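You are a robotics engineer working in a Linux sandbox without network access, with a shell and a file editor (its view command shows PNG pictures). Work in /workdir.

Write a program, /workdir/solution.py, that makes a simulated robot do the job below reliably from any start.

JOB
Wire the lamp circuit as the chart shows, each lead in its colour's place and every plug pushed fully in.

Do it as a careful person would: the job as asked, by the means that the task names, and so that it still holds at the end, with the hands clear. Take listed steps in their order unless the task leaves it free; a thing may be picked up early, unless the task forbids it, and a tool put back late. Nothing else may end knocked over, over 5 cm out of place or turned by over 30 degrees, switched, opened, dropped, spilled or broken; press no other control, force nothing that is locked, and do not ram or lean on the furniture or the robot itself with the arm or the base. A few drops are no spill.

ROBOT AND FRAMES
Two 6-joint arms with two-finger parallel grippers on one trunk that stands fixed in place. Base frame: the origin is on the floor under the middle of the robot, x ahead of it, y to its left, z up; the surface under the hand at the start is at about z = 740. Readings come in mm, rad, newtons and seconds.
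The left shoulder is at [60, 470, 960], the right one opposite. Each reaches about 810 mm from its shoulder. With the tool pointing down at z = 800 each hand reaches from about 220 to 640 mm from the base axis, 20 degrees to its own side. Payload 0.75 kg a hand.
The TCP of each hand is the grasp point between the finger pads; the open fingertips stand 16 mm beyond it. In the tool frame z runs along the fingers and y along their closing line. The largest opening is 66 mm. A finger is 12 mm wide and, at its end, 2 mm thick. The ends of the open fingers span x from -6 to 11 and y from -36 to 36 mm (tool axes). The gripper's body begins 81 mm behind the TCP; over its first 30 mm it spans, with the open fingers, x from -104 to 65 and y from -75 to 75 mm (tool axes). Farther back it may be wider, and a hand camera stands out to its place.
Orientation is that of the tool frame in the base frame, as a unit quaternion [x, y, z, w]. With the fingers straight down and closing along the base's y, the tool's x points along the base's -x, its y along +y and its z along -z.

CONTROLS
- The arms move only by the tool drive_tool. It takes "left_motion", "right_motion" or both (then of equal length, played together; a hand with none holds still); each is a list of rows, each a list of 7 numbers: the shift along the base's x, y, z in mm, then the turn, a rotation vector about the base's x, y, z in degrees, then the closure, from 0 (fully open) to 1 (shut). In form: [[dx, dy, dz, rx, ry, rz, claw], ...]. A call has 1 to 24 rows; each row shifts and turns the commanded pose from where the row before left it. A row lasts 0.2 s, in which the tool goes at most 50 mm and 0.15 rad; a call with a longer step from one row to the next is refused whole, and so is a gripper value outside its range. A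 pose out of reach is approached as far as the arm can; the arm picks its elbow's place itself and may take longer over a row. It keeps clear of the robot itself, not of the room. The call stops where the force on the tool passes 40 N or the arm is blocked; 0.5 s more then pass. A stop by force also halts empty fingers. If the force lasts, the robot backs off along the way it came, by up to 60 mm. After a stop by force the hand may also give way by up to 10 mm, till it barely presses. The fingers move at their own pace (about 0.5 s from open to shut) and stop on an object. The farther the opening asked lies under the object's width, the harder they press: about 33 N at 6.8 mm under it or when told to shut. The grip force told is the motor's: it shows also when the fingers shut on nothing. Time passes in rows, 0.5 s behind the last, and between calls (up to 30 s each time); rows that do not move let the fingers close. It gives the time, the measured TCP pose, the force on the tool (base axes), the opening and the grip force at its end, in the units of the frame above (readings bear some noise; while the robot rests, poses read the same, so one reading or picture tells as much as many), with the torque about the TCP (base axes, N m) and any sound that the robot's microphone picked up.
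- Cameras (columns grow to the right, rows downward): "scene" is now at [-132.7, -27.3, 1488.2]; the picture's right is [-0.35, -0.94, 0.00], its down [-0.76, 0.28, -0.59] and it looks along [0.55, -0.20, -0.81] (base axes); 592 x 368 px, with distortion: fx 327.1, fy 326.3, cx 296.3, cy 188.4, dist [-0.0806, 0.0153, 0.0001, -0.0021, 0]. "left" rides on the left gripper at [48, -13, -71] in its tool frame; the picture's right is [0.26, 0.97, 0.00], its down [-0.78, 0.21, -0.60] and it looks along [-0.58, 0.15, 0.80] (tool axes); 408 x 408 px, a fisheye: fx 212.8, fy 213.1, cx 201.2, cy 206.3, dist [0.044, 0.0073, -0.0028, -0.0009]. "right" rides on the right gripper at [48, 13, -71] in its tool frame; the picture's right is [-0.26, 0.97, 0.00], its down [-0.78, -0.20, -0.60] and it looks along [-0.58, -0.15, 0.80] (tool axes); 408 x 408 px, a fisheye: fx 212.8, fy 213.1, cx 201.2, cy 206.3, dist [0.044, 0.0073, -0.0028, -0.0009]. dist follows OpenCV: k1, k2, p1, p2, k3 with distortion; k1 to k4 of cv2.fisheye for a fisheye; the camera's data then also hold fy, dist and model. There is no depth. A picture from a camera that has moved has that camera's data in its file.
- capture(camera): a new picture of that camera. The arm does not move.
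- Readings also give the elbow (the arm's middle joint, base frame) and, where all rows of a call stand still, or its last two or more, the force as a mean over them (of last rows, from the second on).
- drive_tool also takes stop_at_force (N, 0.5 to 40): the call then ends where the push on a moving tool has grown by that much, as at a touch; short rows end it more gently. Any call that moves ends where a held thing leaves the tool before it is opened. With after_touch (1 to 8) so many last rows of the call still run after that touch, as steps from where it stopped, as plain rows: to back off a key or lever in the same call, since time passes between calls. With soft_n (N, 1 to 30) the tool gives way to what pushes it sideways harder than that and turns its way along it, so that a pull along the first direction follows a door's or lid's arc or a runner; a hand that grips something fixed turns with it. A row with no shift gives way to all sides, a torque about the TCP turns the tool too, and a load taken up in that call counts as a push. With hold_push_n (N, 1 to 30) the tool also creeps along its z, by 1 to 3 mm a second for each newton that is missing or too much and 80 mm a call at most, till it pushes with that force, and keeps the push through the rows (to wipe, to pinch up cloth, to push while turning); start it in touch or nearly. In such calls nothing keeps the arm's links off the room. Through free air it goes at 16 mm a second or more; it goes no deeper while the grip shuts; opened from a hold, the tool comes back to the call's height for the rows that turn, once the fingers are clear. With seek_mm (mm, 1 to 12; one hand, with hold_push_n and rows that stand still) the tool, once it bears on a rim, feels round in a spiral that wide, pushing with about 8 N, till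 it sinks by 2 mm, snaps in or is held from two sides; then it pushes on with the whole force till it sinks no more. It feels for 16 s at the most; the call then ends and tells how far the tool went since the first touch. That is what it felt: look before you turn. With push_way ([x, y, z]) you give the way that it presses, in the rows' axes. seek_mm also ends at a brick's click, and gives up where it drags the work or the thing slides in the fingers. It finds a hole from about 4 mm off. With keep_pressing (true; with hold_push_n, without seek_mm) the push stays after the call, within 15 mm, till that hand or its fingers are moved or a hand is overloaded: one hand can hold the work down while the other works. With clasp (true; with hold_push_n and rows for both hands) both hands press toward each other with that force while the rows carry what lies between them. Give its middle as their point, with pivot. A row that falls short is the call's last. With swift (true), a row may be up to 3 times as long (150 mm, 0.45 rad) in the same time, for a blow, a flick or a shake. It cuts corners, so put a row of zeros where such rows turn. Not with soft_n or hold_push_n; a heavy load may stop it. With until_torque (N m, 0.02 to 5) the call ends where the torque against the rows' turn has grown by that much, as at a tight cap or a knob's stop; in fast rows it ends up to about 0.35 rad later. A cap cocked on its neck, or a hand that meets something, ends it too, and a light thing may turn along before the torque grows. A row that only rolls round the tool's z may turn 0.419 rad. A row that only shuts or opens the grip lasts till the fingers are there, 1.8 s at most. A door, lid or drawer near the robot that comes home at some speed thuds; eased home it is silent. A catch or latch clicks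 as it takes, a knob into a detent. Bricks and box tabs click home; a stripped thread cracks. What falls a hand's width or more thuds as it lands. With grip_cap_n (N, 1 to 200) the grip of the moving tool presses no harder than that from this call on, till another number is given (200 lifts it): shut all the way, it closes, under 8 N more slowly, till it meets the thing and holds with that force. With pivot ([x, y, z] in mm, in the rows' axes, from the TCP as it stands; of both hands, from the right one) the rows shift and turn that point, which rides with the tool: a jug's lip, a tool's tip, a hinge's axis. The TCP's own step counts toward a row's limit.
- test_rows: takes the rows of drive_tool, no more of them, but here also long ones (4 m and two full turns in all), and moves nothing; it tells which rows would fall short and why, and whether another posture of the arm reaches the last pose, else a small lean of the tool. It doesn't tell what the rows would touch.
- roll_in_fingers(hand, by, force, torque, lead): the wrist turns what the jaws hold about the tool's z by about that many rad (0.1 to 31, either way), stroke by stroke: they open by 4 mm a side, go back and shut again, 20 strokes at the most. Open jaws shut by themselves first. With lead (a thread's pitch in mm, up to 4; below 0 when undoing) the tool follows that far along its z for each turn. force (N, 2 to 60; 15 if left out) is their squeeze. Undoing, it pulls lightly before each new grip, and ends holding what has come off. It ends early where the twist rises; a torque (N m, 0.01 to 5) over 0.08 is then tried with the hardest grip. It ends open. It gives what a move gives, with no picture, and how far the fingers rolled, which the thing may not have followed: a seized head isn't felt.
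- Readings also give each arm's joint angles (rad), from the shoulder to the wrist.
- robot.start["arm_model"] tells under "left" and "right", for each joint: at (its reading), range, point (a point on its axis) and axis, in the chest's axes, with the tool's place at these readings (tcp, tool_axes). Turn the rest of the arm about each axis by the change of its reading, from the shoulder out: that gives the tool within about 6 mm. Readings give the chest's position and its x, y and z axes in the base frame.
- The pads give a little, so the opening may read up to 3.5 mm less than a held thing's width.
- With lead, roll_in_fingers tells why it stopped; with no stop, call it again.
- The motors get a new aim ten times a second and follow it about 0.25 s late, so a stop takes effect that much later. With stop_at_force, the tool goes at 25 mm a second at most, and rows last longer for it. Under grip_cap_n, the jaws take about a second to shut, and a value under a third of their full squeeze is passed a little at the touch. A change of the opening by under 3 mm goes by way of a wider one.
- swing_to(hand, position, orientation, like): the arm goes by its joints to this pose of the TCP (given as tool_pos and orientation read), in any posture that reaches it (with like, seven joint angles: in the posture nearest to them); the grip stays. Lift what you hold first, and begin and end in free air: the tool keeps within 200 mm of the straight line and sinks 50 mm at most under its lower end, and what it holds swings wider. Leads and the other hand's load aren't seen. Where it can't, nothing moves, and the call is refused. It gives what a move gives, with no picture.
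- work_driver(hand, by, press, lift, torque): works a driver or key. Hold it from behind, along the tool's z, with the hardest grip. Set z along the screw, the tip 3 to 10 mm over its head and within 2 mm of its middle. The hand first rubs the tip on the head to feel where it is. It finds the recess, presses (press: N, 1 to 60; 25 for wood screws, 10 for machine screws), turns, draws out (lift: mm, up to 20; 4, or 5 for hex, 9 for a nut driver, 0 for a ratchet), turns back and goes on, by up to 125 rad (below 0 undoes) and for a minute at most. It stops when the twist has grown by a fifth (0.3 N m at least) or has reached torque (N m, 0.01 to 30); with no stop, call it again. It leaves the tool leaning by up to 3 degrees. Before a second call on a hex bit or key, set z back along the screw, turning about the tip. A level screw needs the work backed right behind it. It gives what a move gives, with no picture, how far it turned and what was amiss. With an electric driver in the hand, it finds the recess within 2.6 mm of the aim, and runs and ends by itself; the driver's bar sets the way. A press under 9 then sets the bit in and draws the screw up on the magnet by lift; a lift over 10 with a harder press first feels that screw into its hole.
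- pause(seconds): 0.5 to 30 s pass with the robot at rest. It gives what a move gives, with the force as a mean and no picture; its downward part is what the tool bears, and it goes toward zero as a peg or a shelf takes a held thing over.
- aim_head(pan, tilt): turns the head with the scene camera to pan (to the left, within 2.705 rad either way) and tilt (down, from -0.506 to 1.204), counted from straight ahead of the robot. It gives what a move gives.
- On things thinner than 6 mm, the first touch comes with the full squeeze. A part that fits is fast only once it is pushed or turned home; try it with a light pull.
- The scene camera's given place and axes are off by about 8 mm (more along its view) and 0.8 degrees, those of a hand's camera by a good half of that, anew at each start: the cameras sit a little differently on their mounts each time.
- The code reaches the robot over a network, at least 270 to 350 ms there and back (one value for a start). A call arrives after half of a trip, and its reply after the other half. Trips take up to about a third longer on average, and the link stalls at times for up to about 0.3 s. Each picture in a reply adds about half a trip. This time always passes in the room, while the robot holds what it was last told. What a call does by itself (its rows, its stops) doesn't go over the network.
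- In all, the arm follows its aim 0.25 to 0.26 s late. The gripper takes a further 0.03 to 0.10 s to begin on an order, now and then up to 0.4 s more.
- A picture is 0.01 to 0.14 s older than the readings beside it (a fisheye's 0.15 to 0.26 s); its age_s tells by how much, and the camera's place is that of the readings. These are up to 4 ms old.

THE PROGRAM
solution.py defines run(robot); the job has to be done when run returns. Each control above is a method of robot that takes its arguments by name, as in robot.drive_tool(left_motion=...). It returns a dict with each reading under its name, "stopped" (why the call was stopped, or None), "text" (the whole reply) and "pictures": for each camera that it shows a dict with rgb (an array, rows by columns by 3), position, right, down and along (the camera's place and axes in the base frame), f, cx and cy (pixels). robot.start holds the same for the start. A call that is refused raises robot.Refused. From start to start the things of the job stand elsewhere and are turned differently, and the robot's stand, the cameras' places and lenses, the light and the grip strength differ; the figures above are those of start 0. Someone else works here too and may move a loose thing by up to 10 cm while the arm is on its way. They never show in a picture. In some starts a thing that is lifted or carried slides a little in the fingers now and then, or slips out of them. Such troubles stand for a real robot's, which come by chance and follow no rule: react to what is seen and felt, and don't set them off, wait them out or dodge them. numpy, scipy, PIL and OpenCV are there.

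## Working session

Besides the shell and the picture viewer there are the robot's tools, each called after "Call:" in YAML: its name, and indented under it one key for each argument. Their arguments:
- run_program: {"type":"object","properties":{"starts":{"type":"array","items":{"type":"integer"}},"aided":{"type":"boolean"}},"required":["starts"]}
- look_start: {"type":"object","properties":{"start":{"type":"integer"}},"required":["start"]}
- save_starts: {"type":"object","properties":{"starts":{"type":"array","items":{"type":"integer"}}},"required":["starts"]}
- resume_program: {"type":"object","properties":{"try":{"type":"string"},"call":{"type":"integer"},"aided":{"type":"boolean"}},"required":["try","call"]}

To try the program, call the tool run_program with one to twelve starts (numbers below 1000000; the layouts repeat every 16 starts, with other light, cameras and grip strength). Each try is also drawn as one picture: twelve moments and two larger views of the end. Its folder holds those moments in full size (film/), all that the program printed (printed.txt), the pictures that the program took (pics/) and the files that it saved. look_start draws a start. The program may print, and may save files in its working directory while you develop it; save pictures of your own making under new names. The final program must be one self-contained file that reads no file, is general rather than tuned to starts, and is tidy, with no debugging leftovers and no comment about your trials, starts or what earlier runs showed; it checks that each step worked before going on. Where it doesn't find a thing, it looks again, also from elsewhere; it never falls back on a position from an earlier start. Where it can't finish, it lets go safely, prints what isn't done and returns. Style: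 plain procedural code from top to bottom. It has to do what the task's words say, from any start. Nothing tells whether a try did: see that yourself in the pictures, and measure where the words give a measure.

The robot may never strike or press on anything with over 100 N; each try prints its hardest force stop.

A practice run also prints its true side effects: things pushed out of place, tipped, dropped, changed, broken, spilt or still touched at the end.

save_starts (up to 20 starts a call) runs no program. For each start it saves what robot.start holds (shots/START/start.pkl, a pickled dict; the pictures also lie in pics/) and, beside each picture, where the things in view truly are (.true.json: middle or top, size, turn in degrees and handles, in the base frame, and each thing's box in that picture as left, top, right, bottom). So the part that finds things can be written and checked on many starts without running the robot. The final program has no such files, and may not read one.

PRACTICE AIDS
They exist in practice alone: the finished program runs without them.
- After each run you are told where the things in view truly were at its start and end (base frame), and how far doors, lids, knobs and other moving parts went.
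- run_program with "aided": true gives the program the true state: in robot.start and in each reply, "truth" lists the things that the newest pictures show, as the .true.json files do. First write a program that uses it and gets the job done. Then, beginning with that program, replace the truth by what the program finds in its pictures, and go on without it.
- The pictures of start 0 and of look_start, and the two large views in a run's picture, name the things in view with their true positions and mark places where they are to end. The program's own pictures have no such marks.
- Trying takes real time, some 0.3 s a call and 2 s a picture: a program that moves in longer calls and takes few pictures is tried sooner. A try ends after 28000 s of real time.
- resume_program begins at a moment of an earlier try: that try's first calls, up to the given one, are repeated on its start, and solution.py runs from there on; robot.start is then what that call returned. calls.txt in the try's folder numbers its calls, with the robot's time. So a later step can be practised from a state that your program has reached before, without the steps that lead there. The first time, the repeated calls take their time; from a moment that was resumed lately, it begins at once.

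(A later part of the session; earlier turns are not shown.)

```bash
cd /workdir && cat parts/c_ring.py parts/d_plug.py
```

```text
def socket_pose(state, socket):
    """Frame of socket (box, 0 for left or 1 for right): at its mouth, x into the box."""
    box, right = socket
    x, y, yaw = state[48 + 3 * box:51 + 3 * box]
    R = turn([0, 0, yaw])
    return pose(R @ [-BOX_DEPTH / 2, (0.5 - right) * BOXES[box].pitch, SOCKET_HEIGHT] + [x, y, TABLE], R)


def start_estimate(w, middles):
    """One Kalman state for both arms' errors and the boxes' places."""
    w.state = np.r_[np.zeros(48), np.c_[middles, np.zeros(4)].ravel()]
    w.spread = np.diag(np.r_[ARM_SPREAD, ARM_SPREAD, [5, 5, 0.06] * 4] ** 2)
    w.spread[48:, 48:] += np.kron(np.ones((4, 4)), np.diag([20.0, 14.0, 0.0]) ** 2)
    for first, arm in zip((0, 24), w.arms):
        arm.part = slice(first, first + 24)
        arm.errors = w.state[arm.part]
        arm.errors[:6] = JOINT_DROOP
        arm.seen_at = arm.q


def loosen_box(w, box, shift, yaw):
    part = slice(48 + 3 * box, 51 + 3 * box)
    w.spread[part, part] += np.diag([shift, shift, yaw]) ** 2


def ring_template(face, colour, scale, blur):
    n = 2 * int(10.5 * scale) + 1
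    span = (np.arange(4 * n) - (4 * n - 1) / 2) / 4 / scale
    zone = np.searchsorted(RING_RADII, np.hypot(*np.meshgrid(span, span)))
    fine = np.float32([(30, 22, 15), (85, 75, 60), colour, (125, 115, 95), face])[zone]
    return cv2.GaussianBlur(cv2.resize(fine, (n, n), interpolation=cv2.INTER_AREA), (0, 0), blur * scale)


def masked_match(image, weight, template):
    """Normalised correlation over the weighted pixels, and the share of the template that they cover."""
    def slide(a, b):
        return cv2.matchTemplate(np.ascontiguousarray(a, np.float32), np.ascontiguousarray(b, np.float32), cv2.TM_CCORR)

    span = np.linspace(-1, 1, len(template))
    disc = np.float32(np.hypot(*np.meshgrid(span, span)) <= 1.05)
    count = slide(weight, disc) + 1e-3
    both, first, second = 0, 0, 0
    for a, b in zip(np.moveaxis(image - image.mean((0, 1)), 2, 0), np.moveaxis(template - template.mean((0, 1)), 2, 0)):
        sum_a, sum_b = slide(weight * a, disc), slide(weight, disc * b)
        both += slide(weight * a, disc * b) - sum_a * sum_b / count
        first += slide(weight * a * a, disc) - sum_a ** 2 / count
        second += slide(weight, disc * b * b) - sum_b ** 2 / count
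    return both / np.sqrt(np.maximum(first * second, 1e4)), count / disc.sum()


def find_ring(camera, eye, mask, frame, socket, reach):
    """Pixel of a socket's ring within reach (mm) of the frame, with the match's quality; None if not there."""
    box = BOXES[socket[0]]
    scale, ample, least = (1.5, 0.8, 0.45) if reach > 12 else (3, 0.6, 0.35) if reach > 6 else (3, 0.25, 0.25)
    span = np.arange(-int((12 + reach) * scale), int((12 + reach) * scale) + 1) / scale
    y, z = np.meshgrid(span, span)
    uv = pixels(camera, eye, carry(frame, np.stack([0 * y, y, z], -1)))
    patch, weight = sample(camera["image"], uv), sample(mask, uv)
    blur = 0.9 * np.linalg.norm(frame[:3, 3] - eye[:3, 3]) / camera["f"]
    best = None
    for size in (0.8, 0.9, 1, 1.1, 1.22) if reach > 12 else (1,):
        template = ring_template(box.face, box.rings[socket[1]], scale * size, blur)
        score, share = masked_match(patch, weight, template)
        merit = np.where(share > least, score - 0.4 * np.maximum(ample - share, 0), -1)[1:-1, 1:-1]
        i, j = np.unravel_index(merit.argmax(), merit.shape)
        around = score[i:i + 3, j:j + 3]
        if merit[i, j] < 0.75 or around[1, 1] < around.max() or best and around[1, 1] < best[1]:
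            continue
        slope = np.array([around[1, 2] - around[1, 0], around[2, 1] - around[0, 1]]) / 2
        twist = (around[2, 2] + around[0, 0] - around[0, 2] - around[2, 0]) / 4
        bend = np.array([[around[1] @ [1, -2, 1], twist], [twist, around[:, 1] @ [1, -2, 1]]])
        spot = span[np.array([j, i]) + 1 + len(template) // 2] - np.clip(np.linalg.solve(bend, slope), -1, 1) / scale
        best = pixels(camera, eye, carry(frame, np.r_[0, spot])), around[1, 1], share[i + 1, j + 1]
    return best


def sight_model(w, arm, camera, socket):
    """Where the estimate puts a socket in the picture, and how that changes with the state."""
    def predict(state):
        return pixels(camera, true_pose(arm, arm.q, state[arm.part]) @ arm.mount, socket_pose(state, socket)[:3, 3])

    uv, slopes = predict(w.state), np.zeros((2, len(w.state)))
    for i in np.r_[arm.part, 48 + 3 * socket[0]:51 + 3 * socket[0]]:
        slopes[:, i] = (predict(w.state + 1e-4 * (np.arange(len(w.state)) == i)) - uv) / 1e-4
    return uv, slopes


def sight_sockets(w, arm, camera, mask, sockets):
    """Correct the estimate by the rings in a hand's picture; gives the sockets that were seen."""
    joints = np.arange(arm.part.start, arm.part.start + 6)
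    w.spread[joints, joints] += (0.0004 + 0.004 * np.minimum(np.abs(arm.q - arm.seen_at), 0.3)) ** 2
    arm.seen_at = arm.q
    seen = []
    for socket in sorted(sockets, key=lambda s: BOXES[s[0]].rings[s[1]] != RED):
        eye, frame = tool(arm) @ arm.mount, socket_pose(w.state, socket)
        ray = frame[:3, 3] - eye[:3, 3]
        distance = np.linalg.norm(ray)
        if distance > 300 or ray @ frame[:3, 0] < 0.48 * distance or ray @ eye[:3, 2] < 0.5 * distance:
            continue
        uv, slopes = sight_model(w, arm, camera, socket)
        doubt = slopes @ w.spread @ slopes.T
        reach = 2 + 3.5 * np.sqrt(np.linalg.eigvalsh(doubt)[1]) * distance / camera["f"]
        red = BOXES[socket[0]].rings[socket[1]] == RED
        ring = find_ring(camera, eye, mask, frame, socket, min(reach, 75 if red else 24)) if red or reach < 42 else None
        if ring is None:
            continue
        noise = np.eye(2) * ((0.2 + 1.5 * max(0, 0.92 - ring[1])) / ring[2] + 0.01 * reach) ** 2
        if (ring[0] - uv) @ np.linalg.solve(doubt + noise + np.eye(2) * 0.25, ring[0] - uv) > 20:
            continue
        before = w.state.copy()
        for _ in range(3 if reach > 8 else 1):
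            uv, slopes = sight_model(w, arm, camera, socket)
            gain = w.spread @ slopes.T @ np.linalg.inv(slopes @ w.spread @ slopes.T + noise)
            w.state[:] = before + gain @ (ring[0] - uv + slopes @ (w.state - before))
        w.spread -= gain @ slopes @ w.spread
        seen.append(socket)
    return seen


def sight_seated(w, socket, plug):
    """Correct the estimate of a box by a plug that sticks in it."""
    frame, first = socket_pose(w.state, socket), 48 + 3 * socket[0]
    lever = frame[:2, 3] - w.state[first:first + 2]
    slopes = np.zeros((3, len(w.state)))
    slopes[:, first:first + 3] = [[1, 0, -lever[1]], [0, 1, lever[0]], [0, 0, 1]]
    gain = w.spread @ slopes.T @ np.linalg.inv(slopes @ w.spread @ slopes.T + np.diag([4, 1.5, 0.025]) ** 2)
    w.state += gain @ np.r_[(carry(plug, [-PIN, 0, 0]) - frame[:3, 3])[:2], heading_of(plug) - heading_of(frame)]
    w.spread -= gain @ slopes @ w.spread


def ramp(value, low, high):
    return np.clip((value - low) / (high - low), 0, 1)


def likeness(tint, colour):
    """0 to 1 for how much pixels, given as log ratios to the wood, look like a lead of this colour."""
    warm, yellow, light = tint[..., 0] - tint[..., 1], tint[..., 1] - tint[..., 2], tint.mean(-1)
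    if colour == "red":
        return ramp(warm, 0.25, 0.55)
    if colour == "yellow":
        return ramp(yellow, 0.2, 0.5) * ramp(warm, 0.45, 0.25)
    if colour == "blue":
        return ramp(warm + yellow, -0.6, -1.0)
    return ramp(light, -0.45, -0.8) * ramp(warm, 0.35, 0.15) * ramp(warm + yellow, -1.05, -0.8) * ramp(yellow, 0.45, 0.25)


def wood_tint(view, points):
    """The picture as log ratios to the wood at these points of the table."""
    uv = pixels(view.camera, view.eye, points)
    colours = sample(view.camera["log"], uv)
    wooden = (sample(view.mask, uv) > 0.5) & (colours[..., 0] - colours[..., 2] > 0.3)
    return view.camera["log"] - np.median(colours[wooden] if wooden.any() else colours[0], 0)


def solid(sections):
    """Corners of a bar with rounded square sections, in the plug's frame: at its tip, x along the pin."""
    angles = np.radians(np.add.outer([0, 90, 180, 270], [1, 30, 60, 89]).ravel())
    ways = np.c_[np.cos(angles), np.sin(angles)]
    return np.vstack([np.c_[np.full(16, -back), np.sign(ways) * (half - radius) + ways * radius]
                      for back, half, radius in sections])


def plug_outline(camera, eye, mask, plug, with_pin):
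    """Visible points of a plug's outline, their pixels and outward normals, and the part that each is on."""
    hulls, rows = [], []
    for part, sections in enumerate(PLUG):
        corners = solid(sections)
        uv = pixels(camera, eye, carry(plug, corners))
        order = cv2.convexHull(uv.astype(np.float32), returnPoints=False)[:, 0]
        hulls.append(uv[order].astype(np.float32))
        loop = np.c_[corners, uv][np.r_[order, order[0]]]
        length = np.r_[0, np.linalg.norm(np.diff(loop[:, 3:], axis=0), axis=1).cumsum()]
        at = np.arange(0, length[-1], 1.0 if part == 0 else 1.5)
        points = np.transpose([np.interp(at, length, column) for column in loop.T[:3]])
        uv = pixels(camera, eye, carry(plug, points))
        normals = (np.roll(uv, -1, 0) - np.roll(uv, 1, 0))[:, ::-1] * [1, -1]
        rows.append(np.c_[points, uv, normals / np.linalg.norm(normals, axis=1)[:, None], np.full(len(at), part)])
    rows = np.vstack(rows[0 if with_pin else 1:3])
    beyond = rows[:, 3:5] + 2 * rows[:, 5:7]
    free = [all(cv2.pointPolygonTest(hull, tuple(b), True) < -1 for hull in hulls) for b in beyond]
    rows = rows[np.array(free) & (sample(mask, rows[None, :, 3:5])[0] > 0.99)]
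    return rows[:, :3], rows[:, 3:5], rows[:, 5:7], rows[:, 7].astype(int)


def against_wood(camera, colour):
    """A picture that rises from a part of this colour to the wood around it."""
    image = camera["image"]
    if colour == "black":
        return 0.8 * np.ptp(image, axis=2) + 0.3 * image.mean(2)
    return image / (image.sum(2, keepdims=True) + 30) * 300 @ np.float32(AGAINST_WOOD[colour])


def fit_plug(camera, eye, mask, colour, guess, spread, with_pin=True):
    """Pose of a plug near the guess, from its outline against the wood, and the share of the outline that fits."""
    def place(v):
        return guess @ pose([-30, 0, 0]) @ pose(v[:3] * spread[:3], turn(v[3:] * spread[3:])) @ pose([30, 0, 0])

    images = [against_wood(camera, "pin"), against_wood(camera, colour)]
    v = np.zeros(6)
    for reach in (7, 5, 3, 2.5, 2.5):
        points, uv, normals, parts = plug_outline(camera, eye, mask, place(v), with_pin)
        if len(points) < 20:
            return guess, 0.0
        (pin, pin_clear), (edge, clear) = [trace_edges(image, uv, normals, reach, 2.5) for image in images]
        edge, clear = np.where(parts[:, None] == 0, pin, edge), np.where(parts == 0, pin_clear & (reach < 4), clear)

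        slopes = np.transpose([((pixels(camera, eye, carry(place(v + 0.01 * e), points)) - uv) * normals).sum(1) / 0.01
                               for e in np.eye(6)])[clear]
        wanted = (((edge - uv) * normals).sum(1) - np.where(parts == 0, HALO["pin"], HALO[colour]))[clear]
        change = np.zeros(6)
        for scale in np.geomspace(reach, 0.25 * reach, 6):
            weights = 0.5 / (scale ** 2 + (wanted - slopes @ change) ** 2)
            change = np.linalg.solve(slopes.T * weights @ slopes + np.eye(6), slopes.T * weights @ wanted - v)
        v = v + change
    return place(v), (np.abs(wanted - slopes @ change) < 0.9).sum() / len(points)


def lying(x, y, heading):
    """Pose of a plug whose body's middle lies there on the table."""
    return pose([x, y, TABLE + 6], turn([0, 0, heading])) @ pose([30, 0, 0])


def middle(plug):
    return carry(plug, [-30, 0, 0])


def level(plug):
    return lying(*middle(plug)[:2], heading_of(plug))


def opening_at(ahead):
    return OPENING if ahead < 50 else 17.0


def plug_kernels(headings, cell):
    """For each heading, weights that favour a plug's body and relief on bare table."""
    x, y = np.meshgrid(*[np.arange(-22, 23) * cell] * 2, indexing="ij")
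    kernels = []
    for heading in headings:
        a, b = x * np.cos(heading) + y * np.sin(heading), np.abs(y * np.cos(heading) - x * np.sin(heading))
        zones = [(1.0, (np.abs(a) < 14) & (b < 5.5)), (0.3, (np.abs(a + 24) < 7) & (b < 2.5)),
                 (-1.0, (np.abs(a) < 20) & (np.abs(b - 14) < 3)), (-0.4, (np.abs(a - 26) < 6) & (b < 7)),
                 (-0.3, (np.abs(a + 27) < 5) & (np.abs(b - 8) < 2.5))]
        kernels.append(sum(gain * zone / zone.sum() for gain, zone in zones).ravel())
    return np.float32(kernels)


def spot_plugs(view, colour, xs, ys):
    """Rough poses of what look like plugs of one colour on this part of the table, with their scores."""
    cell, headings = 1.5, np.radians(np.arange(-180, 180, 10))
    grid = table_grid(np.arange(*xs, cell), np.arange(*ys, cell), TABLE + 7)
    uv = pixels(view.camera, view.eye, grid)
    like = np.float32(likeness(sample(wood_tint(view, grid), uv), colour) * (sample(view.mask, uv) > 0.5))
    spots = cv2.blur(like, (5, 5)) - cv2.blur(like, (25, 25)) > 0.35
    scores = sliding_window_view(np.pad(like, 22), (45, 45))[spots].reshape(-1, 45 * 45) @ plug_kernels(headings, cell).T
    places, plugs = grid[spots], []
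    while len(scores) and scores.max() > 0.5:
        spot, heading = np.unravel_index(scores.argmax(), scores.shape)
        plugs.append((lying(*places[spot, :2], headings[heading]), scores.max()))
        scores[np.all(np.abs(carry(np.linalg.inv(plugs[-1][0]), places) + [35, 0, 0]) < [40, 11, 10], axis=1)] = 0
    return plugs


def best_fit(view, eye, colour, guesses, spread, with_pin=True):
    fits = [fit_plug(view.camera, eye, view.mask, colour, guess, spread, with_pin) for guess in guesses]
    return max(fits, key=lambda fit: fit[1])


def find_plugs(view, colour):
    """Poses of the plugs of one colour that lie on the table, wholly in a hand's picture."""
    plugs = []
    for guess, score in spot_plugs(view, colour, view.eye[0, 3] + [-130, 210], view.eye[1, 3] + [-190, 190]):
        if score > 0.65:
            guesses = guess, lying(*middle(guess)[:2], heading_of(guess) + np.pi)
            plug, share = best_fit(view, view.eye, colour, guesses, LYING_SPREAD)
            axis = pixels(view.camera, view.eye, carry(plug, np.linspace([-12, 0, 0], [-55, 0, 0], 8)))
            if share > 0.5 and sample(view.mask, axis[None]).min() > 0.5:
                plugs.append(plug)
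    return plugs


def other_leads(view, colour, plug):
    """1 where the picture shows a lead of another colour, on the wood around this plug."""
    tint = wood_tint(view, carry(plug, table_grid(np.arange(-100, 20, 3), np.arange(-60, 61, 3), -6)))
    likes = {other: likeness(tint, other) for other in COLOURS}
    likes["black"] *= ramp(tint[..., 0] - tint[..., 2], -0.2, -0.35)
    return np.float32(np.max([likes[other] for other in COLOURS if other != colour], 0) * view.mask)


def crowding(view, colour, plug):
    """For each of the handles, the share of the fingers' landing place that other leads take up in a hand's picture."""
    others = cv2.morphologyEx(other_leads(view, colour, plug), cv2.MORPH_OPEN, np.ones((3, 3), np.uint8))
    shares = []
    for ahead in HANDLES:
        half = opening_at(ahead) / 2 + 4
        landing = np.vstack([table_grid(np.arange(-7, 14) - ahead, np.linspace(-half, half, 31), z) for z in (-3, 6)])
        shares.append(sample(others, pixels(view.camera, view.eye, carry(plug, landing))).mean())
    return np.array(shares)
```

```bash
cd /workdir && cat parts/e_plan.py parts/dev.py
```

```text
def box_pose(w, box):
    x, y, yaw = w.state[48 + 3 * box:51 + 3 * box]
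    return pose([x, y, TABLE], turn([0, 0, yaw]))


def box_corners(box, margin):
    return np.array([[x * (BOX_DEPTH / 2 + margin), y * (BOXES[box].width / 2 + margin), z]
                     for x in (-1, 1) for y in (-1, 1) for z in (0, BOXES[box].height)])


def clearance(w, goal, width):
    """Least distance of the gripper at this pose from the boxes and from the robot's deck."""
    fingers = [finger_point(width, side, depth, front, True)
               for side in (1, -1) for depth in range(0, 96, 12) for front in (True, False)]
    body = [[x, side * y, z] for side in (1, -1)
            for x, y, z in ((-104, 30, -81), (-70, 30, -81), (-40, 75, -81), (40, 75, -81), (70, 30, -90))]
    points = carry(goal, fingers + body)
    least = np.maximum(points[:, 0] - DECK[0], points[:, 2] - DECK[1]).min()
    for box in range(4):
        beyond = np.abs(carry(np.linalg.inv(box_pose(w, box)), points)) - box_corners(box, 0)[-1]
        least = min(least, beyond.max(1).min())
    return least


def strain(w, arm, goal, width=OPENING):
    """How awkward a tool pose is for an arm: over 100 where it is out of the question."""
    room = clearance(w, goal, width)
    q = joints_for(arm, goal, WORK_POSTURE, arm.errors) if room > 3 else None
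    if q is None or q[2] < 0.55 or q[4] < 0.15 or np.any(q < arm.limits[:, 0] + 0.06) or np.any(q > arm.limits[:, 1] - 0.06):
        return 1000.0
    return (np.maximum([(q[1] - 1.0) / 0.1, (1.1 - q[2]) / 0.3, (0.5 - q[4]) / 0.15, (10 - room) / 4], 0) ** 2).sum()


def grip_pose(tilt, ahead):
    """Tool pose in the frame of a lying plug, with the fingertips on the table on both sides of it."""
    lean = np.radians(tilt)
    return pose([-ahead, 0, 16 * np.cos(lean) + 7.5 * np.sin(lean) - 6], hand_axes(0, tilt))


def best_roll(w, arm, socket, grip):
    """Strain and turn about the pin with which an arm best pushes a plug, held so, into a socket."""
    frame, options = socket_pose(w.state, socket), []
    for degrees in (0, 10, 20, 30):
        roll = pose(axes=turn([-arm.side * np.radians(degrees), 0, 0]))
        options.append(((degrees / 15) ** 2 + strain(w, arm, frame @ pose([PIN, 0, 0]) @ roll @ grip), degrees, roll))
    return min(options)[::2]


def pin_hidden(arm, grip):
    """How far (mm) the line from the camera to the pin's far side cuts into the nearer finger."""
    cut = 0
    for x, y, z in np.linspace(np.linalg.inv(grip)[:3, 3], arm.mount[:3, 3], 40):
        front, rear = [finger_point(12, 1, 16 - z, edge, False) for edge in (True, False)]
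        if front[0] < x < rear[0]:
            cut = max(cut, abs(y) + 1.5 - rear[1])
    return cut


def plan_grip(w, plug, socket):
    """Cost, arm and grip with which to take a lying plug to its socket."""
    options = []
    for arm in w.arms:
        for rank, (tilt, ahead) in enumerate(GRIPS):
            grip = grip_pose(tilt, ahead)
            cost = 0.2 * rank + pin_hidden(arm, grip) + strain(w, arm, plug @ grip)
            if cost < 100:
                cost += best_roll(w, arm, socket, grip)[0] + 2 * w.missed.count((socket, arm.name)) + 0.5 * arm.parked
            options.append((cost, arm, grip))
    return min(options, key=lambda option: option[0])


def hindrance(w, socket, colour, plug):
    """0 to 1 for how much the cable that is to hang from a socket would be in the way of a plug of this colour."""
    if w.chart[socket] == colour:
        return 0.0
    ends = [socket_pose(w.state, other)[:2, 3] for other in SOCKETS if w.chart[other] == w.chart[socket]]
    mouth = socket_pose(w.state, socket)[:2, 3]
    half = np.mean(ends, 0)[1] - mouth[1]
    corners = mouth + [[-40, 0], [-100, 0], [-125, 30 * np.sign(half)], [-125, half]]
    cable = np.linspace(corners[:-1], corners[1:], 20)
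    return ramp(np.linalg.norm(cable - carry(plug, [-34, 0, 0])[:2], axis=2).min(), 40, 22)


def free_places(w, scene, job, plug, ahead):
    """Places near a plug and towards its socket where it would lie clear of other leads, now and later, with their costs."""
    others = other_leads(scene, job.colour, plug)
    mouths = np.array([socket_pose(w.state, socket)[:2, 3] for socket in SOCKETS])
    around, options = table_grid(np.arange(-66, 0, 2), np.arange(-30, 31, 2), -3), []
    for x, y, _ in table_grid(np.arange(-96, 97, 8), np.arange(-72, 73, 8), 0).reshape(-1, 3) + middle(plug):
        place, face = lying(x, y, 0), mouths[np.abs(mouths[:, 1] - y).argmin(), 0]
        distance = np.linalg.norm(middle(place) - middle(plug))
        if 295 < x < face - 54 and mouths[-1, 1] - 60 < y < mouths[0, 1] + 40 and distance > 15:
            way = np.linspace(carry(plug, [-ahead, 0, -3]), carry(place, [-ahead, 0, -3]), 50)[None, 8:]
            cost = (25 * sample(others, pixels(scene.camera, scene.eye, carry(place, around))).mean()
                    + 0.7 * sample(others, pixels(scene.camera, scene.eye, way)).max()
                    + distance / 200 + abs(y - mouths[SOCKETS.index(job.socket), 1]) / 100
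                    + 2 * max(hindrance(w, socket, job.colour, place) for socket in SOCKETS))
            options.append((cost, place))
    return sorted(options, key=lambda option: option[0])


def plan_move(w, scene, job, plug, crowd):
    """Arm, grip and place with which to move a plug to where it is easier to take; None if there are none."""
    for handle in np.argsort(crowd + 0.003 * np.arange(len(HANDLES))):
        grips = [(arm, grip_pose(tilt, HANDLES[handle]), abs(tilt - 20) / 15 + 0.5 * arm.parked)
                 for arm in w.arms for tilt in (20, 5, 32, 45)]
        grips = [(cost + strain(w, arm, plug @ grip), arm, grip) for arm, grip, cost in grips]
        grips = [option for option in grips if option[0] < 100]
        for _, place in free_places(w, scene, job, plug, HANDLES[handle])[:20] if grips else []:
            options = [(cost + strain(w, arm, place @ grip), arm, grip) for cost, arm, grip in grips]
            cost, arm, grip = min(options, key=lambda option: option[0])
            if cost < 100 and plan_grip(w, place, job.socket)[0] < 100:
                return arm, grip, place
    return None


def plan(w, scene, job, plug, crowd, aside):
    """Arm and grip for a plug, with a place for it where it can't go straight to its socket; None if there is no way."""
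    if not aside and crowd[0] < CROWDED:
        cost, arm, grip = plan_grip(w, plug, job.socket)
        if cost < 100:
            return arm, grip, None
    return plan_move(w, scene, job, plug, crowd)


import pickle as _pickle, traceback as _tb, time as _time
LOG = []
def _pack(r):
    r = dict(r)
    if r.get('pictures'):
        r['pictures'] = {k: dict(c, rgb=cv2.imencode('.png', c['rgb'])[1]) for k, c in r['pictures'].items()}
    return r
class _Rec:
    def __init__(s, robot):
        s.r = robot; s.start = robot.start; s.Refused = robot.Refused; LOG.append(('start', {}, _pack(robot.start)))
    def __getattr__(s, name):
        def call(**kw):
            try: r = getattr(s.r, name)(**kw)
            except s.Refused as e:
                LOG.append((name, kw, str(e))); raise
            LOG.append((name, kw, _pack(r))); return r
        return call
NOTES = []
def note(tag, **kw): NOTES.append((len(LOG) - 1, tag, kw))
_run = run
def run(robot):
    t = _time.process_time()
    try: _run(_Rec(robot))
    except Exception: print(_tb.format_exc()[-900:])
    _pickle.dump((LOG, NOTES), open('log.pkl', 'wb')); print('cpu', round(_time.process_time() - t))
```

```bash
cd /workdir && cat parts/f_act.py
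```

```text
def closure_for(width):
    return 1 - width / 66


def raised(T, z):
    return shifted(T, UP * max(0, z - T[2, 3]))


def cross_to(w, arm, goal, **options):
    """Go to a pose by a way that stays over the plugs and clear of the boxes."""
    here = tool(arm)
    for z in (825, 860, 900):
        ends = raised(here, z), raised(goal, z)
        d = gap(ends[1], ends[0])
        way = [pose(ends[0][:3, 3] + d[:3] * t, turn(d[3:] * t) @ ends[0][:3, :3]) for t in np.linspace(0, 1, 5)]
        if min(clearance(w, T, 66) for T in way[1:-1]) > 20:
            break
    return travel(w, arm, way + [goal], **options)


def park_pose(arm):
    return pose([300, 450 * arm.side, 1000], hand_axes(0, 0))


def take_turn(w, arm):
    """Park every arm but this one."""
    for other in w.arms:
        if other is not arm and not other.parked:
            other.parked = cross_to(w, other, park_pose(other))


def look(w, arm):
    """A picture of a hand's camera, which also corrects the estimate; with its place and its free part."""
    camera = picture(w, arm.name)
    mask = free_view(camera, arm.mount, arm.width)
    free = np.ones_like(mask)
    for sections in PLUG if arm.held is not None else []:
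        cover(free, camera, arm.mount, carry(arm.held, solid(sections)[::2]))
    free = mask * cv2.erode(free, np.ones((5, 5), np.uint8))
    seen = sight_sockets(w, arm, camera, free, [socket for socket in SOCKETS if socket not in w.seated])
    eye = tool(arm) @ arm.mount
    note('look', arm=arm.name, eye=eye, mount=arm.mount, tool=tool(arm), state=w.state.copy(), seen=seen, held=arm.held, width=arm.width, seated=set(w.seated))  # DEV
    return SimpleNamespace(camera=camera, eye=eye, mask=mask, free=free, seen=seen)


def bare_table(w, view):
    """The view without the boxes and the plugs that are in them."""
    mask = view.mask.copy()
    for box in range(4):
        cover(mask, view.camera, view.eye, carry(box_pose(w, box), box_corners(box, 5)))
    for socket in w.seated:
        cover(mask, view.camera, view.eye, carry(socket_pose(w.state, socket), solid([(0, 9, 4), (45, 9, 4)])[::2]))
    return SimpleNamespace(camera=view.camera, eye=view.eye, mask=mask)


def view_point(w, arm, point, distance, wishes, width):
    """Bring a point into view between the fingers, at the first (heading, tilt) that suits the arm."""
    ray = np.array([0, 0, 16]) - arm.mount[:3, 3]
    spot = arm.mount[:3, 3] + ray * distance / np.linalg.norm(ray)
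    goals = [pose(point, hand_axes(*wish)) @ pose(-spot) for wish in wishes]
    costs = [rank + strain(w, arm, goal, width) + 1000 * (clearance(w, goal, width) < 25) for rank, goal in enumerate(goals)]
    if min(costs) > 100:
        return None
    cross_to(w, arm, goals[np.argmin(costs)], closure=closure_for(width), rest=1)
    return look(w, arm)


def overview(w, with_chart):
    """A picture of the table from the head, the boxes' middles in it and what the chart shows; None if they aren't made out."""
    for pan, tilt in ((0, 0.85), (0.2, 0.95), (-0.2, 0.75), (0.1, 0.6)):
        w.robot.aim_head(pan=pan, tilt=tilt)
        camera = picture(w, "scene")
        middles = find_boxes(camera)
        chart = read_chart(camera, middles) if with_chart and middles is not None else None
        if chart or middles is not None and not with_chart:
            return SimpleNamespace(camera=camera, middles=middles, chart=chart)
    return None


def survey(w):
    """The table as the head sees it with the arms out of the way; follows boxes that have been moved."""
    take_turn(w, None)
    seen = overview(w, False)
    if seen is None:
        return None
    camera, middles = seen.camera, seen.middles
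    boxes = w.state[48:].reshape(4, 3)[:, :2]
    offset = np.median(boxes - middles, 0)
    note('survey', moved=middles + offset - boxes, offset=offset, state=w.state.copy(), seated=set(w.seated))  # DEV
    for box, moved in enumerate(middles + offset - boxes):
        if np.linalg.norm(moved) > 15:
            boxes[box] += moved
            loosen_box(w, box, 5, 0.1)
    mask = np.ones(camera["image"].shape[:2], np.float32)
    return bare_table(w, SimpleNamespace(camera=camera, eye=shifted(given_eye(camera), np.r_[offset, 0]), mask=mask))


def learn_mount(w, arm):
    for x, y in ((310, 170), (300, 60), (320, 280)):
        cross_to(w, arm, pose([x, y * arm.side, 810], hand_axes(0, 0)), closure=0, rest=1)
        views = [(picture(w, arm.name), arm.width)]
        drive(w, arm, [], closure=closure_for(OPENING), rest=3)
        mount = fit_mount(arm.mount, views + [(picture(w, arm.name), arm.width)])
        if mount is not None:
            arm.mount = mount
            return True
    return False


def learn_arm(w, arm):
    """Look at the sockets from several postures, till the arm's errors are known."""
    inward = -arm.side
    red, outer, across = ((1, 0), (0, 0), (2, 0)) if arm.side > 0 else ((2, 0), (3, 1), (1, 1))
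    for distance in (230, 200, 260):
        wishes = [(inward * heading, tilt) for heading, tilt in ((0, 25), (20, 25), (0, 10), (35, 30))]
        view = view_point(w, arm, socket_pose(w.state, red)[:3, 3], distance, wishes, 66)
        if view and red in view.seen:
            break
    else:
        return False
    for socket, distance, heading, tilt in ((red, 160, 25, 15), (outer, 220, -20, 10), (outer, 160, 10, 28), (across, 200, 20, 30)):
        wishes = [(inward * heading, tilt), (inward * heading, 15), (inward * 15, 20), (inward * 35, 30)]
        view_point(w, arm, socket_pose(w.state, socket)[:3, 3], distance, wishes, 66)
    return True


def over(plug, grip, height):
    """Tool pose on the way down to a grip."""
    return level(plug) @ pose([-0.2 * height, 0, height]) @ grip


def hover(w, arm, plug, grip):
    goal, closure = over(plug, grip, 48), closure_for(opening_at(-grip[0, 3]))
    if np.linalg.norm(gap(goal, tool(arm))[:3]) < 50:
        travel(w, arm, [over(plug, grip, 64), goal], closure=closure, rest=1)
    else:
        cross_to(w, arm, goal, closure=closure, rest=1)


def pick(w, arm, colour, plug, grip, strict):
    """From over a plug, go down looking at it and shut the fingers; tells whether they shut on something."""
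    target = tool(arm)[:3, 3]
    for height, gain in ((28, 1), (15, 0.8), (6, 0.6), (-1, 0.6)):
        target, last = over(plug, grip, height)[:3, 3], target
        advance(w, arm, target - last + gain * (last - tool(arm)[:3, 3]), step=12, closure=closure_for(opening_at(-grip[0, 3])))
        note('down', e=level(plug)[:3, :3].T @ (tool(arm)[:3, 3] - target), rot=gap(tool(arm), over(plug, grip, 0))[3:], f=arm.force)  # DEV
        if height == 15:
            view, free_force = look(w, arm), arm.force[2]
            plug, share = best_fit(view, view.eye, colour, [level(plug)], LYING_SPREAD)
            note('fit', plug=plug, share=share, colour=colour, crowd=crowding(view, colour, plug))  # DEV
            if share < 0.35 or strict and crowding(view, colour, plug)[0] > 2 * CROWDED:
                return False
    for _ in range(2):
        if arm.force[2] < free_force + 3:
            advance(w, arm, -2.5 * UP)
            note('down', e=level(plug)[:3, :3].T @ (tool(arm)[:3, 3] - target), rot=np.zeros(3), f=arm.force)  # DEV
    look(w, arm)  # DEV
    if tool(arm)[2, 3] > target[2] + 7:
        return False
    arm.held = centred(np.linalg.inv(tool(arm)) @ level(plug))
    drive(w, arm, [], closure=1, rest=4)
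    note('shut', width=arm.width, held=arm.held)  # DEV
    return holds(arm) if strict else 1.5 < arm.width < 14.5


def holds(arm):
    return 9 < arm.width < 13


def centred(held):
    """A plug's pose in the tool frame once the fingers have shut on it."""
    pitch = np.arctan2(held[2, 0], -held[0, 0])
    return pose(middle(held) * [1, 0, 1], turn([0, np.pi + pitch, 0])) @ pose([30, 0, 0])


def release(w, arm):
    drive(w, arm, [], closure=closure_for(OPENING), rest=3)
    arm.held = None
    # The robot drops the command of a hand that it finds blocked, and doesn't always say so.
    if np.linalg.norm(gap(arm.aim, arm.read)[:3]) > 45:
        arm.aim = chain(arm, arm.q + SAG)[0]


def let_go(w, arm):
    release(w, arm)
    travel(w, arm, [shifted(tool(arm), [-12, 0, 48])], rest=1)


def put_down(w, arm, place):
    """Carry what the hand holds low over the table and lay it down."""
    goal = place @ np.linalg.inv(arm.held)
    z = max(tool(arm)[2, 3], goal[2, 3] + 14)
    if arm.width > 1.5 and travel(w, arm, [raised(tool(arm), z), raised(goal, z)], step=15):
        for height in (7, 0, 0):
            if tool(arm)[2, 3] > goal[2, 3] + height + 2:
                advance(w, arm, goal[:3, 3] + UP * height - tool(arm)[:3, 3], step=10)
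            note('lay', e=tool(arm)[:3, 3] - goal[:3, 3], f=arm.force, width=arm.width)  # DEV


def tip(arm):
    return (tool(arm) @ arm.held)[:3, 3]


def see_held(arm, view, colour):
    """How the plug sits in the fingers, even if it has slid or tipped in them; None if it isn't made out."""
    held, share = best_fit(view, arm.mount, colour, [centred(arm.held)], HELD_SPREAD)
    if share < 0.55:
        guesses = [centred(arm.held) @ pose([slide - 34, 0, 0], turn([0, tipped, 0])) @ pose([34, 0, 0])
                   for slide in (-6, 0, 6) for tipped in (-0.25, 0, 0.25)]
        other, better = best_fit(view, arm.mount, colour, guesses, HELD_SPREAD)
        held, share = (other, better) if better > share + 0.12 else (held, share)
    note('held', held=held, before=arm.held, share=share, colour=colour)  # DEV
    return held if share > 0.35 else None


def mouth_pose(w, arm, socket, roll):
    """Tool pose with the pin at the socket's mouth, and the line of sight to it then."""
    frame = socket_pose(w.state, socket)
    goal = frame @ roll @ np.linalg.inv(arm.held)
    sight = goal[:3, :3] @ (arm.held[:3, 3] - arm.mount[:3, 3])
    return goal, sight / (sight @ frame[:3, 0])


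def on_approach(sight, before):
    """Shift from the mouth to the way in, so far before it: in line of sight at last, and lower before that."""
    shift = -sight * before
    shift[2] = min(shift[2], 2 + 0.15 * before, 9) if before > 0 else shift[2]
    return shift


def side_step(w, arm, view, socket, roll):
    """The shift across the way in from which the fingers hide least of the ring."""
    frame, (goal, sight) = socket_pose(w.state, socket), mouth_pose(w, arm, socket, roll)
    ring, costs = carry(frame, solid([(0, 5, 5), (0, 9, 9)])), {}
    for step in range(-16, 17, 2):
        eye = shifted(goal, on_approach(sight, 35) + frame[:3, 1] * step) @ arm.mount
        costs[step] = 0.015 * abs(step) - sample(view.free, pixels(view.camera, eye, ring)[None]).mean()
    return frame[:3, 1] * min(costs, key=costs.get)


def stage(w, arm, job):
    """Line the plug up before its socket, with both in sight; gives the turn about the pin and the side step."""
    step = np.zeros(3)
    for attempt in range(4):
        cost, roll = best_roll(w, arm, job.socket, np.linalg.inv(arm.held))
        if cost > 100:
            return None
        goal, sight = mouth_pose(w, arm, job.socket, roll)
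        goal = shifted(goal, on_approach(sight, 70) + UP * 8 + step)
        if np.linalg.norm(gap(goal, tool(arm))[:3]) < 90 and tool(arm)[2, 3] > 780:
            travel(w, arm, [shifted(goal, [-12, 0, 6]), goal], rest=1)
        else:
            cross_to(w, arm, goal, rest=1)
        view = look(w, arm)
        held = see_held(arm, view, job.colour) if holds(arm) else None
        if held is None:
            return None
        arm.held = held
        step = side_step(w, arm, view, job.socket, roll)
        askew = np.linalg.norm(np.cross((tool(arm) @ held)[:3, 0], socket_pose(w.state, job.socket)[:3, 0]))
        note('stage', askew=np.degrees(askew), step=step[1], seen=job.socket in view.seen)  # DEV
        if askew < 0.055 and (job.socket in view.seen or attempt > 1):
            break
        if job.socket not in view.seen and attempt > 0:
            loosen_box(w, job.socket[0], 2.5, 0.02)
    return roll, step


def run_up(w, arm, job, roll, step, aside):
    """Lead the pin to the mouth in ever shorter steps; gives how far left and up of the estimate it arrived."""
    target = tip(arm)
    for before, gain, across in ((50, 1, 1), (35, 1, 1), (24, 1, 0.55), (14, 0.8, 0.1), (8, 0.6, 0), (3, 0.5, 0), (-2, 0.4, 0)):
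        frame, sight = socket_pose(w.state, job.socket), mouth_pose(w, arm, job.socket, roll)[1]
        target, last = carry(frame, np.r_[0, aside]) + on_approach(sight, before) + step * across, target
        advance(w, arm, target - last + gain * (last - tip(arm)), step=10)
        note('run', before=before, e=tip(arm) - target, f=arm.force, rot=gap(tool(arm), mouth_pose(w, arm, job.socket, roll)[0])[3:])  # DEV
        if not holds(arm):
            return None
        if 5 < before < 40:
            view = look(w, arm)
            held = see_held(arm, view, job.colour)
            if held is None:
                return None
            if np.linalg.norm(np.subtract(*pixels(view.camera, arm.mount, np.array([held[:3, 3], arm.held[:3, 3]])))) > 3:
                arm.held = held
    look(w, arm)  # DEV
    off = tip(arm) - frame[:3, 3]
    return ((off - sight * (off @ frame[:3, 0])) @ frame[:3, :3])[1:]


def push_home(w, arm, socket, limit):
    """Push the lined-up plug along its axis, letting the socket guide it, till it snaps home; tells whether the pin went in."""
    frame, free, rest = socket_pose(w.state, socket), arm.lag.copy(), arm.force
    start, axis, felt = tool(arm), frame[:3, 0], 0.0
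    depth = (tip(arm) - frame[:3, 3]) @ axis
    went_in, w.snapped = socket in w.seated, False
    for _ in range(14):
        moved = tool(arm)[:3, 3] - start[:3, 3]
        q = joints_for(arm, shifted(start, 0.7 * moved + axis * (0.3 * moved @ axis + 4)), arm.q, arm.errors)
        if q is None:
            break
        force = axis * min(felt + (3 if went_in else 0.5), limit)
        wrench = np.r_[force, np.cross(start[:3, :3] @ arm.held[:3, 3], force)]
        lead = q - arm.q + chain(arm, q)[1].T @ wrench / STIFFNESS
        share = min(1, MOST_LEAD / np.abs(lead + free).max())
        done = drive(w, arm, [chain(arm, arm.q + free + share * lead)[0]], step=6)
        gained = (tip(arm) - frame[:3, 3]) @ axis - depth
        depth, felt = depth + gained, max(0, (rest - arm.force) @ axis)
        went_in = went_in or depth > 7 or w.snapped
        note('push', depth=depth, felt=felt, side=tool(arm)[:3, 3] - start[:3, 3], f=arm.force - rest)  # DEV
        stuck = (felt > limit or share < 1) and gained < 1.5 if went_in else felt > 7.5
        if w.snapped or stuck or not (done and holds(arm)):
            break
    drive(w, arm, [chain(arm, arm.q + free)[0]], step=12)
    for box in range(4):
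        loosen_box(w, box, *((5, 0.05) if box == socket[0] and went_in else (0.5, 0.004)))
    if went_in:
        w.seated.add(socket)
    if w.snapped:
        w.home.add(socket)
    return went_in


def push_again(w, arm, socket, roll):
    """Let a plug that is partly in straighten, take it anew and push it on; tells whether the fingers found it."""
    grip = np.linalg.inv(arm.held)
    plug = level(tool(arm) @ arm.held) @ pose([-2, 0, SOCKET_HEIGHT - 6]) @ roll
    release(w, arm)
    view = look(w, arm)
    fit, share = best_fit(view, view.eye, w.chart[socket], [plug @ pose([x, 0, 0]) for x in (-4, 0, 3)], SEATED_SPREAD, False)
    note('seat', share=share, plug=fit, guess=plug, bare=0, off=gap(tool(arm), fit @ grip))  # DEV
    if share > 0.35:
        plug = fit
        sight_seated(w, socket, plug)
    goal = shifted(plug @ grip, -UP)
    if abs(gap(goal, tool(arm))[5]) > 0.035 or np.linalg.norm(gap(goal, tool(arm))[:3]) > 5:
        travel(w, arm, [goal], rest=1)
    for _ in range(2):
        across = (np.linalg.inv(tool(arm)) @ goal)[1, 3]
        if abs(across) > 1:
            advance(w, arm, tool(arm)[:3, 1] * across)
    note('regrip', off=gap(tool(arm), goal))  # DEV
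    arm.held = centred(np.linalg.inv(tool(arm)) @ plug)
    drive(w, arm, [], closure=1, rest=4)
    return arm.width > 9 and push_home(w, arm, socket, 23)


def secure(w, arm, socket, roll):
    """Push a plug again till it snaps home, three times at most; tells whether it was still there."""
    return all(socket in w.home or push_again(w, arm, socket, roll) for _ in range(3))


def come_back(w, socket):
    """Go back to a plug that hasn't snapped home, with the other hand if that suits."""
    grip = grip_pose(*GRIPS[0])
    options = [(*best_roll(w, arm, socket, grip), arm) for arm in w.arms]
    _, roll, arm = min(options, key=lambda option: option[0] + 2 * w.missed.count((socket, option[2].name)))
    note('plan', colour=w.chart[socket], socket=socket, plug=np.eye(4), aside=False)  # DEV
    note('aim', arm=arm.name, way=None, plug=np.eye(4))  # DEV
    w.missed.append((socket, arm.name))
    goal = socket_pose(w.state, socket) @ pose([PIN - 4, 0, 0]) @ roll @ grip
    take_turn(w, arm)
    if cross_to(w, arm, shifted(goal, [-12, 0, 48]), closure=closure_for(OPENING), rest=1):
        travel(w, arm, [goal], step=15, rest=1)
        arm.held = np.linalg.inv(grip)
        if not secure(w, arm, socket, roll):
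            w.seated.remove(socket)
        let_go(w, arm)
    note('result', result='back' + '?' * (socket not in w.home))  # DEV


def likeliest_aside(misses):
    """Where beside the estimate the hole most likely is, after misses at these places."""
    span = np.arange(-40, 41) / 10
    places = np.stack(np.meshgrid(span, span), -1)
    belief = (1 + (places ** 2).sum(2) / 2) ** -2
    for miss in misses:
        belief *= 1 - 0.9 * np.exp(-((places - miss) ** 2).sum(2) ** 2)
    return places.reshape(-1, 2)[cv2.GaussianBlur(belief, (0, 0), 7).argmax()]


def insert(w, arm, job):
    """Put the held plug into its socket."""
    misses = []
    for _ in range(8):
        way, aside = stage(w, arm, job), likeliest_aside(misses)
        arrived = None if way is None else run_up(w, arm, job, *way, aside)
        if arrived is None:
            return
        went_in = np.linalg.norm(arrived - aside) < 2.5 and push_home(w, arm, job.socket, 20)
        note('poke', at=arrived, went_in=went_in)  # DEV
        if went_in:
            secure(w, arm, job.socket, way[0])
            return
        misses.append(arrived)
        drive(w, arm, [shifted(arm.aim, -socket_pose(w.state, job.socket)[:3, 0] * 30)])


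def count_near(plugs, plug):
    return sum(np.linalg.norm(middle(other) - middle(plug)) < 25 for other in plugs)


def loose_plugs(w, scene):
    """A job for each empty socket: roughly where its plug lies, or else the next place at which to look for it."""
    boxes, jobs = w.state[48:].reshape(4, 3), []
    area = (235, boxes[:, 0].mean()), (boxes[3, 1] - 220, boxes[0, 1] + 150)
    for colour in COLOURS:
        sockets = [socket for socket in SOCKETS if w.chart[socket] == colour and socket not in w.seated]
        spots = [(score + 0.3 * (plug[0, 0] > 0.5) - 0.45 * count_near(w.refuted, plug), plug)
                 for plug, score in (spot_plugs(scene, colour, *area) if sockets else [])
                 if 265 < middle(plug)[0] < boxes[:, 0].mean() - BOX_DEPTH / 2]
        plugs = [plug for score, plug in sorted(spots, key=lambda spot: -spot[0])[:len(sockets)] if score > 0.45]
        plugs.sort(key=lambda plug: -plug[1, 3])
        if len(plugs) < len(sockets):
            sockets.sort(key=lambda socket: sum(abs(socket_pose(w.state, socket)[1, 3] - plug[1, 3]) for plug in plugs))
        for socket in sockets[len(plugs):]:
            x, y = ((-70, 0), (-130, 60), (-130, -60), (-65, 80), (-65, -80))[w.tries[socket] % 5]
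            plugs.append(lying(*carry(socket_pose(w.state, socket), [x, y, 0])[:2], 0))
        jobs += [SimpleNamespace(colour=colour, plug=plug, socket=socket) for plug, socket in zip(plugs, sockets)]
    return jobs


def close_in(w, scene, job, aside):
    """Bring a hand over a job's plug; gives the plug's exact pose and the plan for it, or None."""
    plug, way = job.plug, plan(w, scene, job, job.plug, np.zeros(len(HANDLES)), aside)
    for _ in range(3):
        arm = way[0] if way else w.arms[int(plug[1, 3] < 0)]
        take_turn(w, arm)
        note('aim', arm=arm.name, way=way and way[1:], plug=plug)  # DEV
        if way:
            hover(w, arm, plug, way[1])
            view = look(w, arm)
        else:
            view = view_point(w, arm, middle(plug), 200, [(0, 10), (0, -15), (-25 * arm.side, 25)], 66)
        plugs = find_plugs(bare_table(w, view), job.colour) if view else []
        if not count_near(plugs, plug):
            w.refuted.append(plug)
        plug = min(plugs, key=lambda found: np.linalg.norm(middle(found) - middle(plug)), default=None)
        note('hover', plug=plug, crowd=plugs and crowding(view, job.colour, plug))  # DEV
        way = plan(w, scene, job, level(plug), crowding(view, job.colour, plug), aside) if plugs else None
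        if way is None:
            return None
        off = gap(over(plug, way[1], 48), tool(way[0]))
        if np.linalg.norm(off[:3]) < 16 and np.linalg.norm(off[3:]) < 0.11:
            return (plug, *way)
    take_turn(w, way[0])
    hover(w, way[0], plug, way[1])
    return (plug, *way)


def work_on(w, scene, job, aside):
    """Take a plug to its socket, or aside if that is asked for or needed first."""
    note('plan', colour=job.colour, socket=job.socket, plug=job.plug, aside=aside)  # DEV
    way = close_in(w, scene, job, aside)
    if way is None:
        note('result', result='no way')  # DEV
        return
    plug, arm, grip, place = way
    note('way', arm=arm.name, grip=grip, place=place)  # DEV
    result = 'no grip'  # DEV
    if pick(w, arm, job.colour, plug, grip, place is None):
        result = 'moved' if place is not None else 'in'  # DEV
        if place is not None:
            put_down(w, arm, place)
        else:
            insert(w, arm, job)
            if job.socket not in w.home:
                result = 'missed' if job.socket not in w.seated else 'short'  # DEV
                w.missed.append((job.socket, arm.name))
            if job.socket not in w.seated and arm.width > 9:
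                put_down(w, arm, level(plug))
    let_go(w, arm)
    look(w, arm)  # DEV
    note('result', result=result)  # DEV


def next_plug(w, scene):
    """Plug in the plug whose cable will be least in the others' way, or first move aside one that it would cover."""
    jobs = loose_plugs(w, scene)
    hindered = np.array([[hindrance(w, job.socket, other.colour, other.plug) for other in jobs] for job in jobs])
    first = np.argmin(hindered.sum(1) + [0.3 * w.tries[job.socket] for job in jobs])
    moves = [(cost, job) for job, worst in zip(jobs, hindered.max(0))
             if min(worst, hindered[first].max()) > 0.5 and w.cleared.count(job.socket) < 2
             for cost, _ in free_places(w, scene, job, job.plug, HANDLES[0])[:1]]
    if moves:
        job = min(moves, key=lambda move: move[0])[1]
        w.cleared.append(job.socket)
        work_on(w, scene, job, True)
    else:
        w.tries[jobs[first].socket] += 1
        work_on(w, scene, jobs[first], w.tries[jobs[first].socket] % 3 == 0)


def wire_up(w):
    for arm in w.arms:
        arm.parked = travel(w, arm, [park_pose(arm)])
    seen = overview(w, True)
    if seen is None:
        print("Not done: the boxes and their chart were not made out.")
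        return
    w.chart = seen.chart
    start_estimate(w, seen.middles)
    for arm in w.arms[::-1]:
        take_turn(w, arm)
        if not (learn_mount(w, arm) and learn_arm(w, arm)):
            print("Not done: the %s hand could not be calibrated." % arm.name)
            return
    for _ in range(24):
        scene = survey(w) if len(w.home) < len(SOCKETS) else None
        short = [socket for socket in w.seated - w.home if w.tries[socket] < 5]
        if scene and short:
            w.tries[short[0]] += 1
            come_back(w, short[0])
        elif scene and len(w.seated) < len(SOCKETS):
            next_plug(w, scene)
        else:
            break
    for socket in SOCKETS:
        if socket not in w.home:
            print("Not done: the %s plug is not fully in the %s." % (w.chart[socket], BOXES[socket[0]].name))


def run(robot):
    w = SimpleNamespace(robot=robot, arms=[make_arm(robot.start, name) for name in ("left", "right")], snapped=False,
                        seated=set(), home=set(), refuted=[], missed=[], cleared=[], tries=dict.fromkeys(SOCKETS, 0))
    wire_up(w)
    take_turn(w, None)
    survey(w)  # DEV
```

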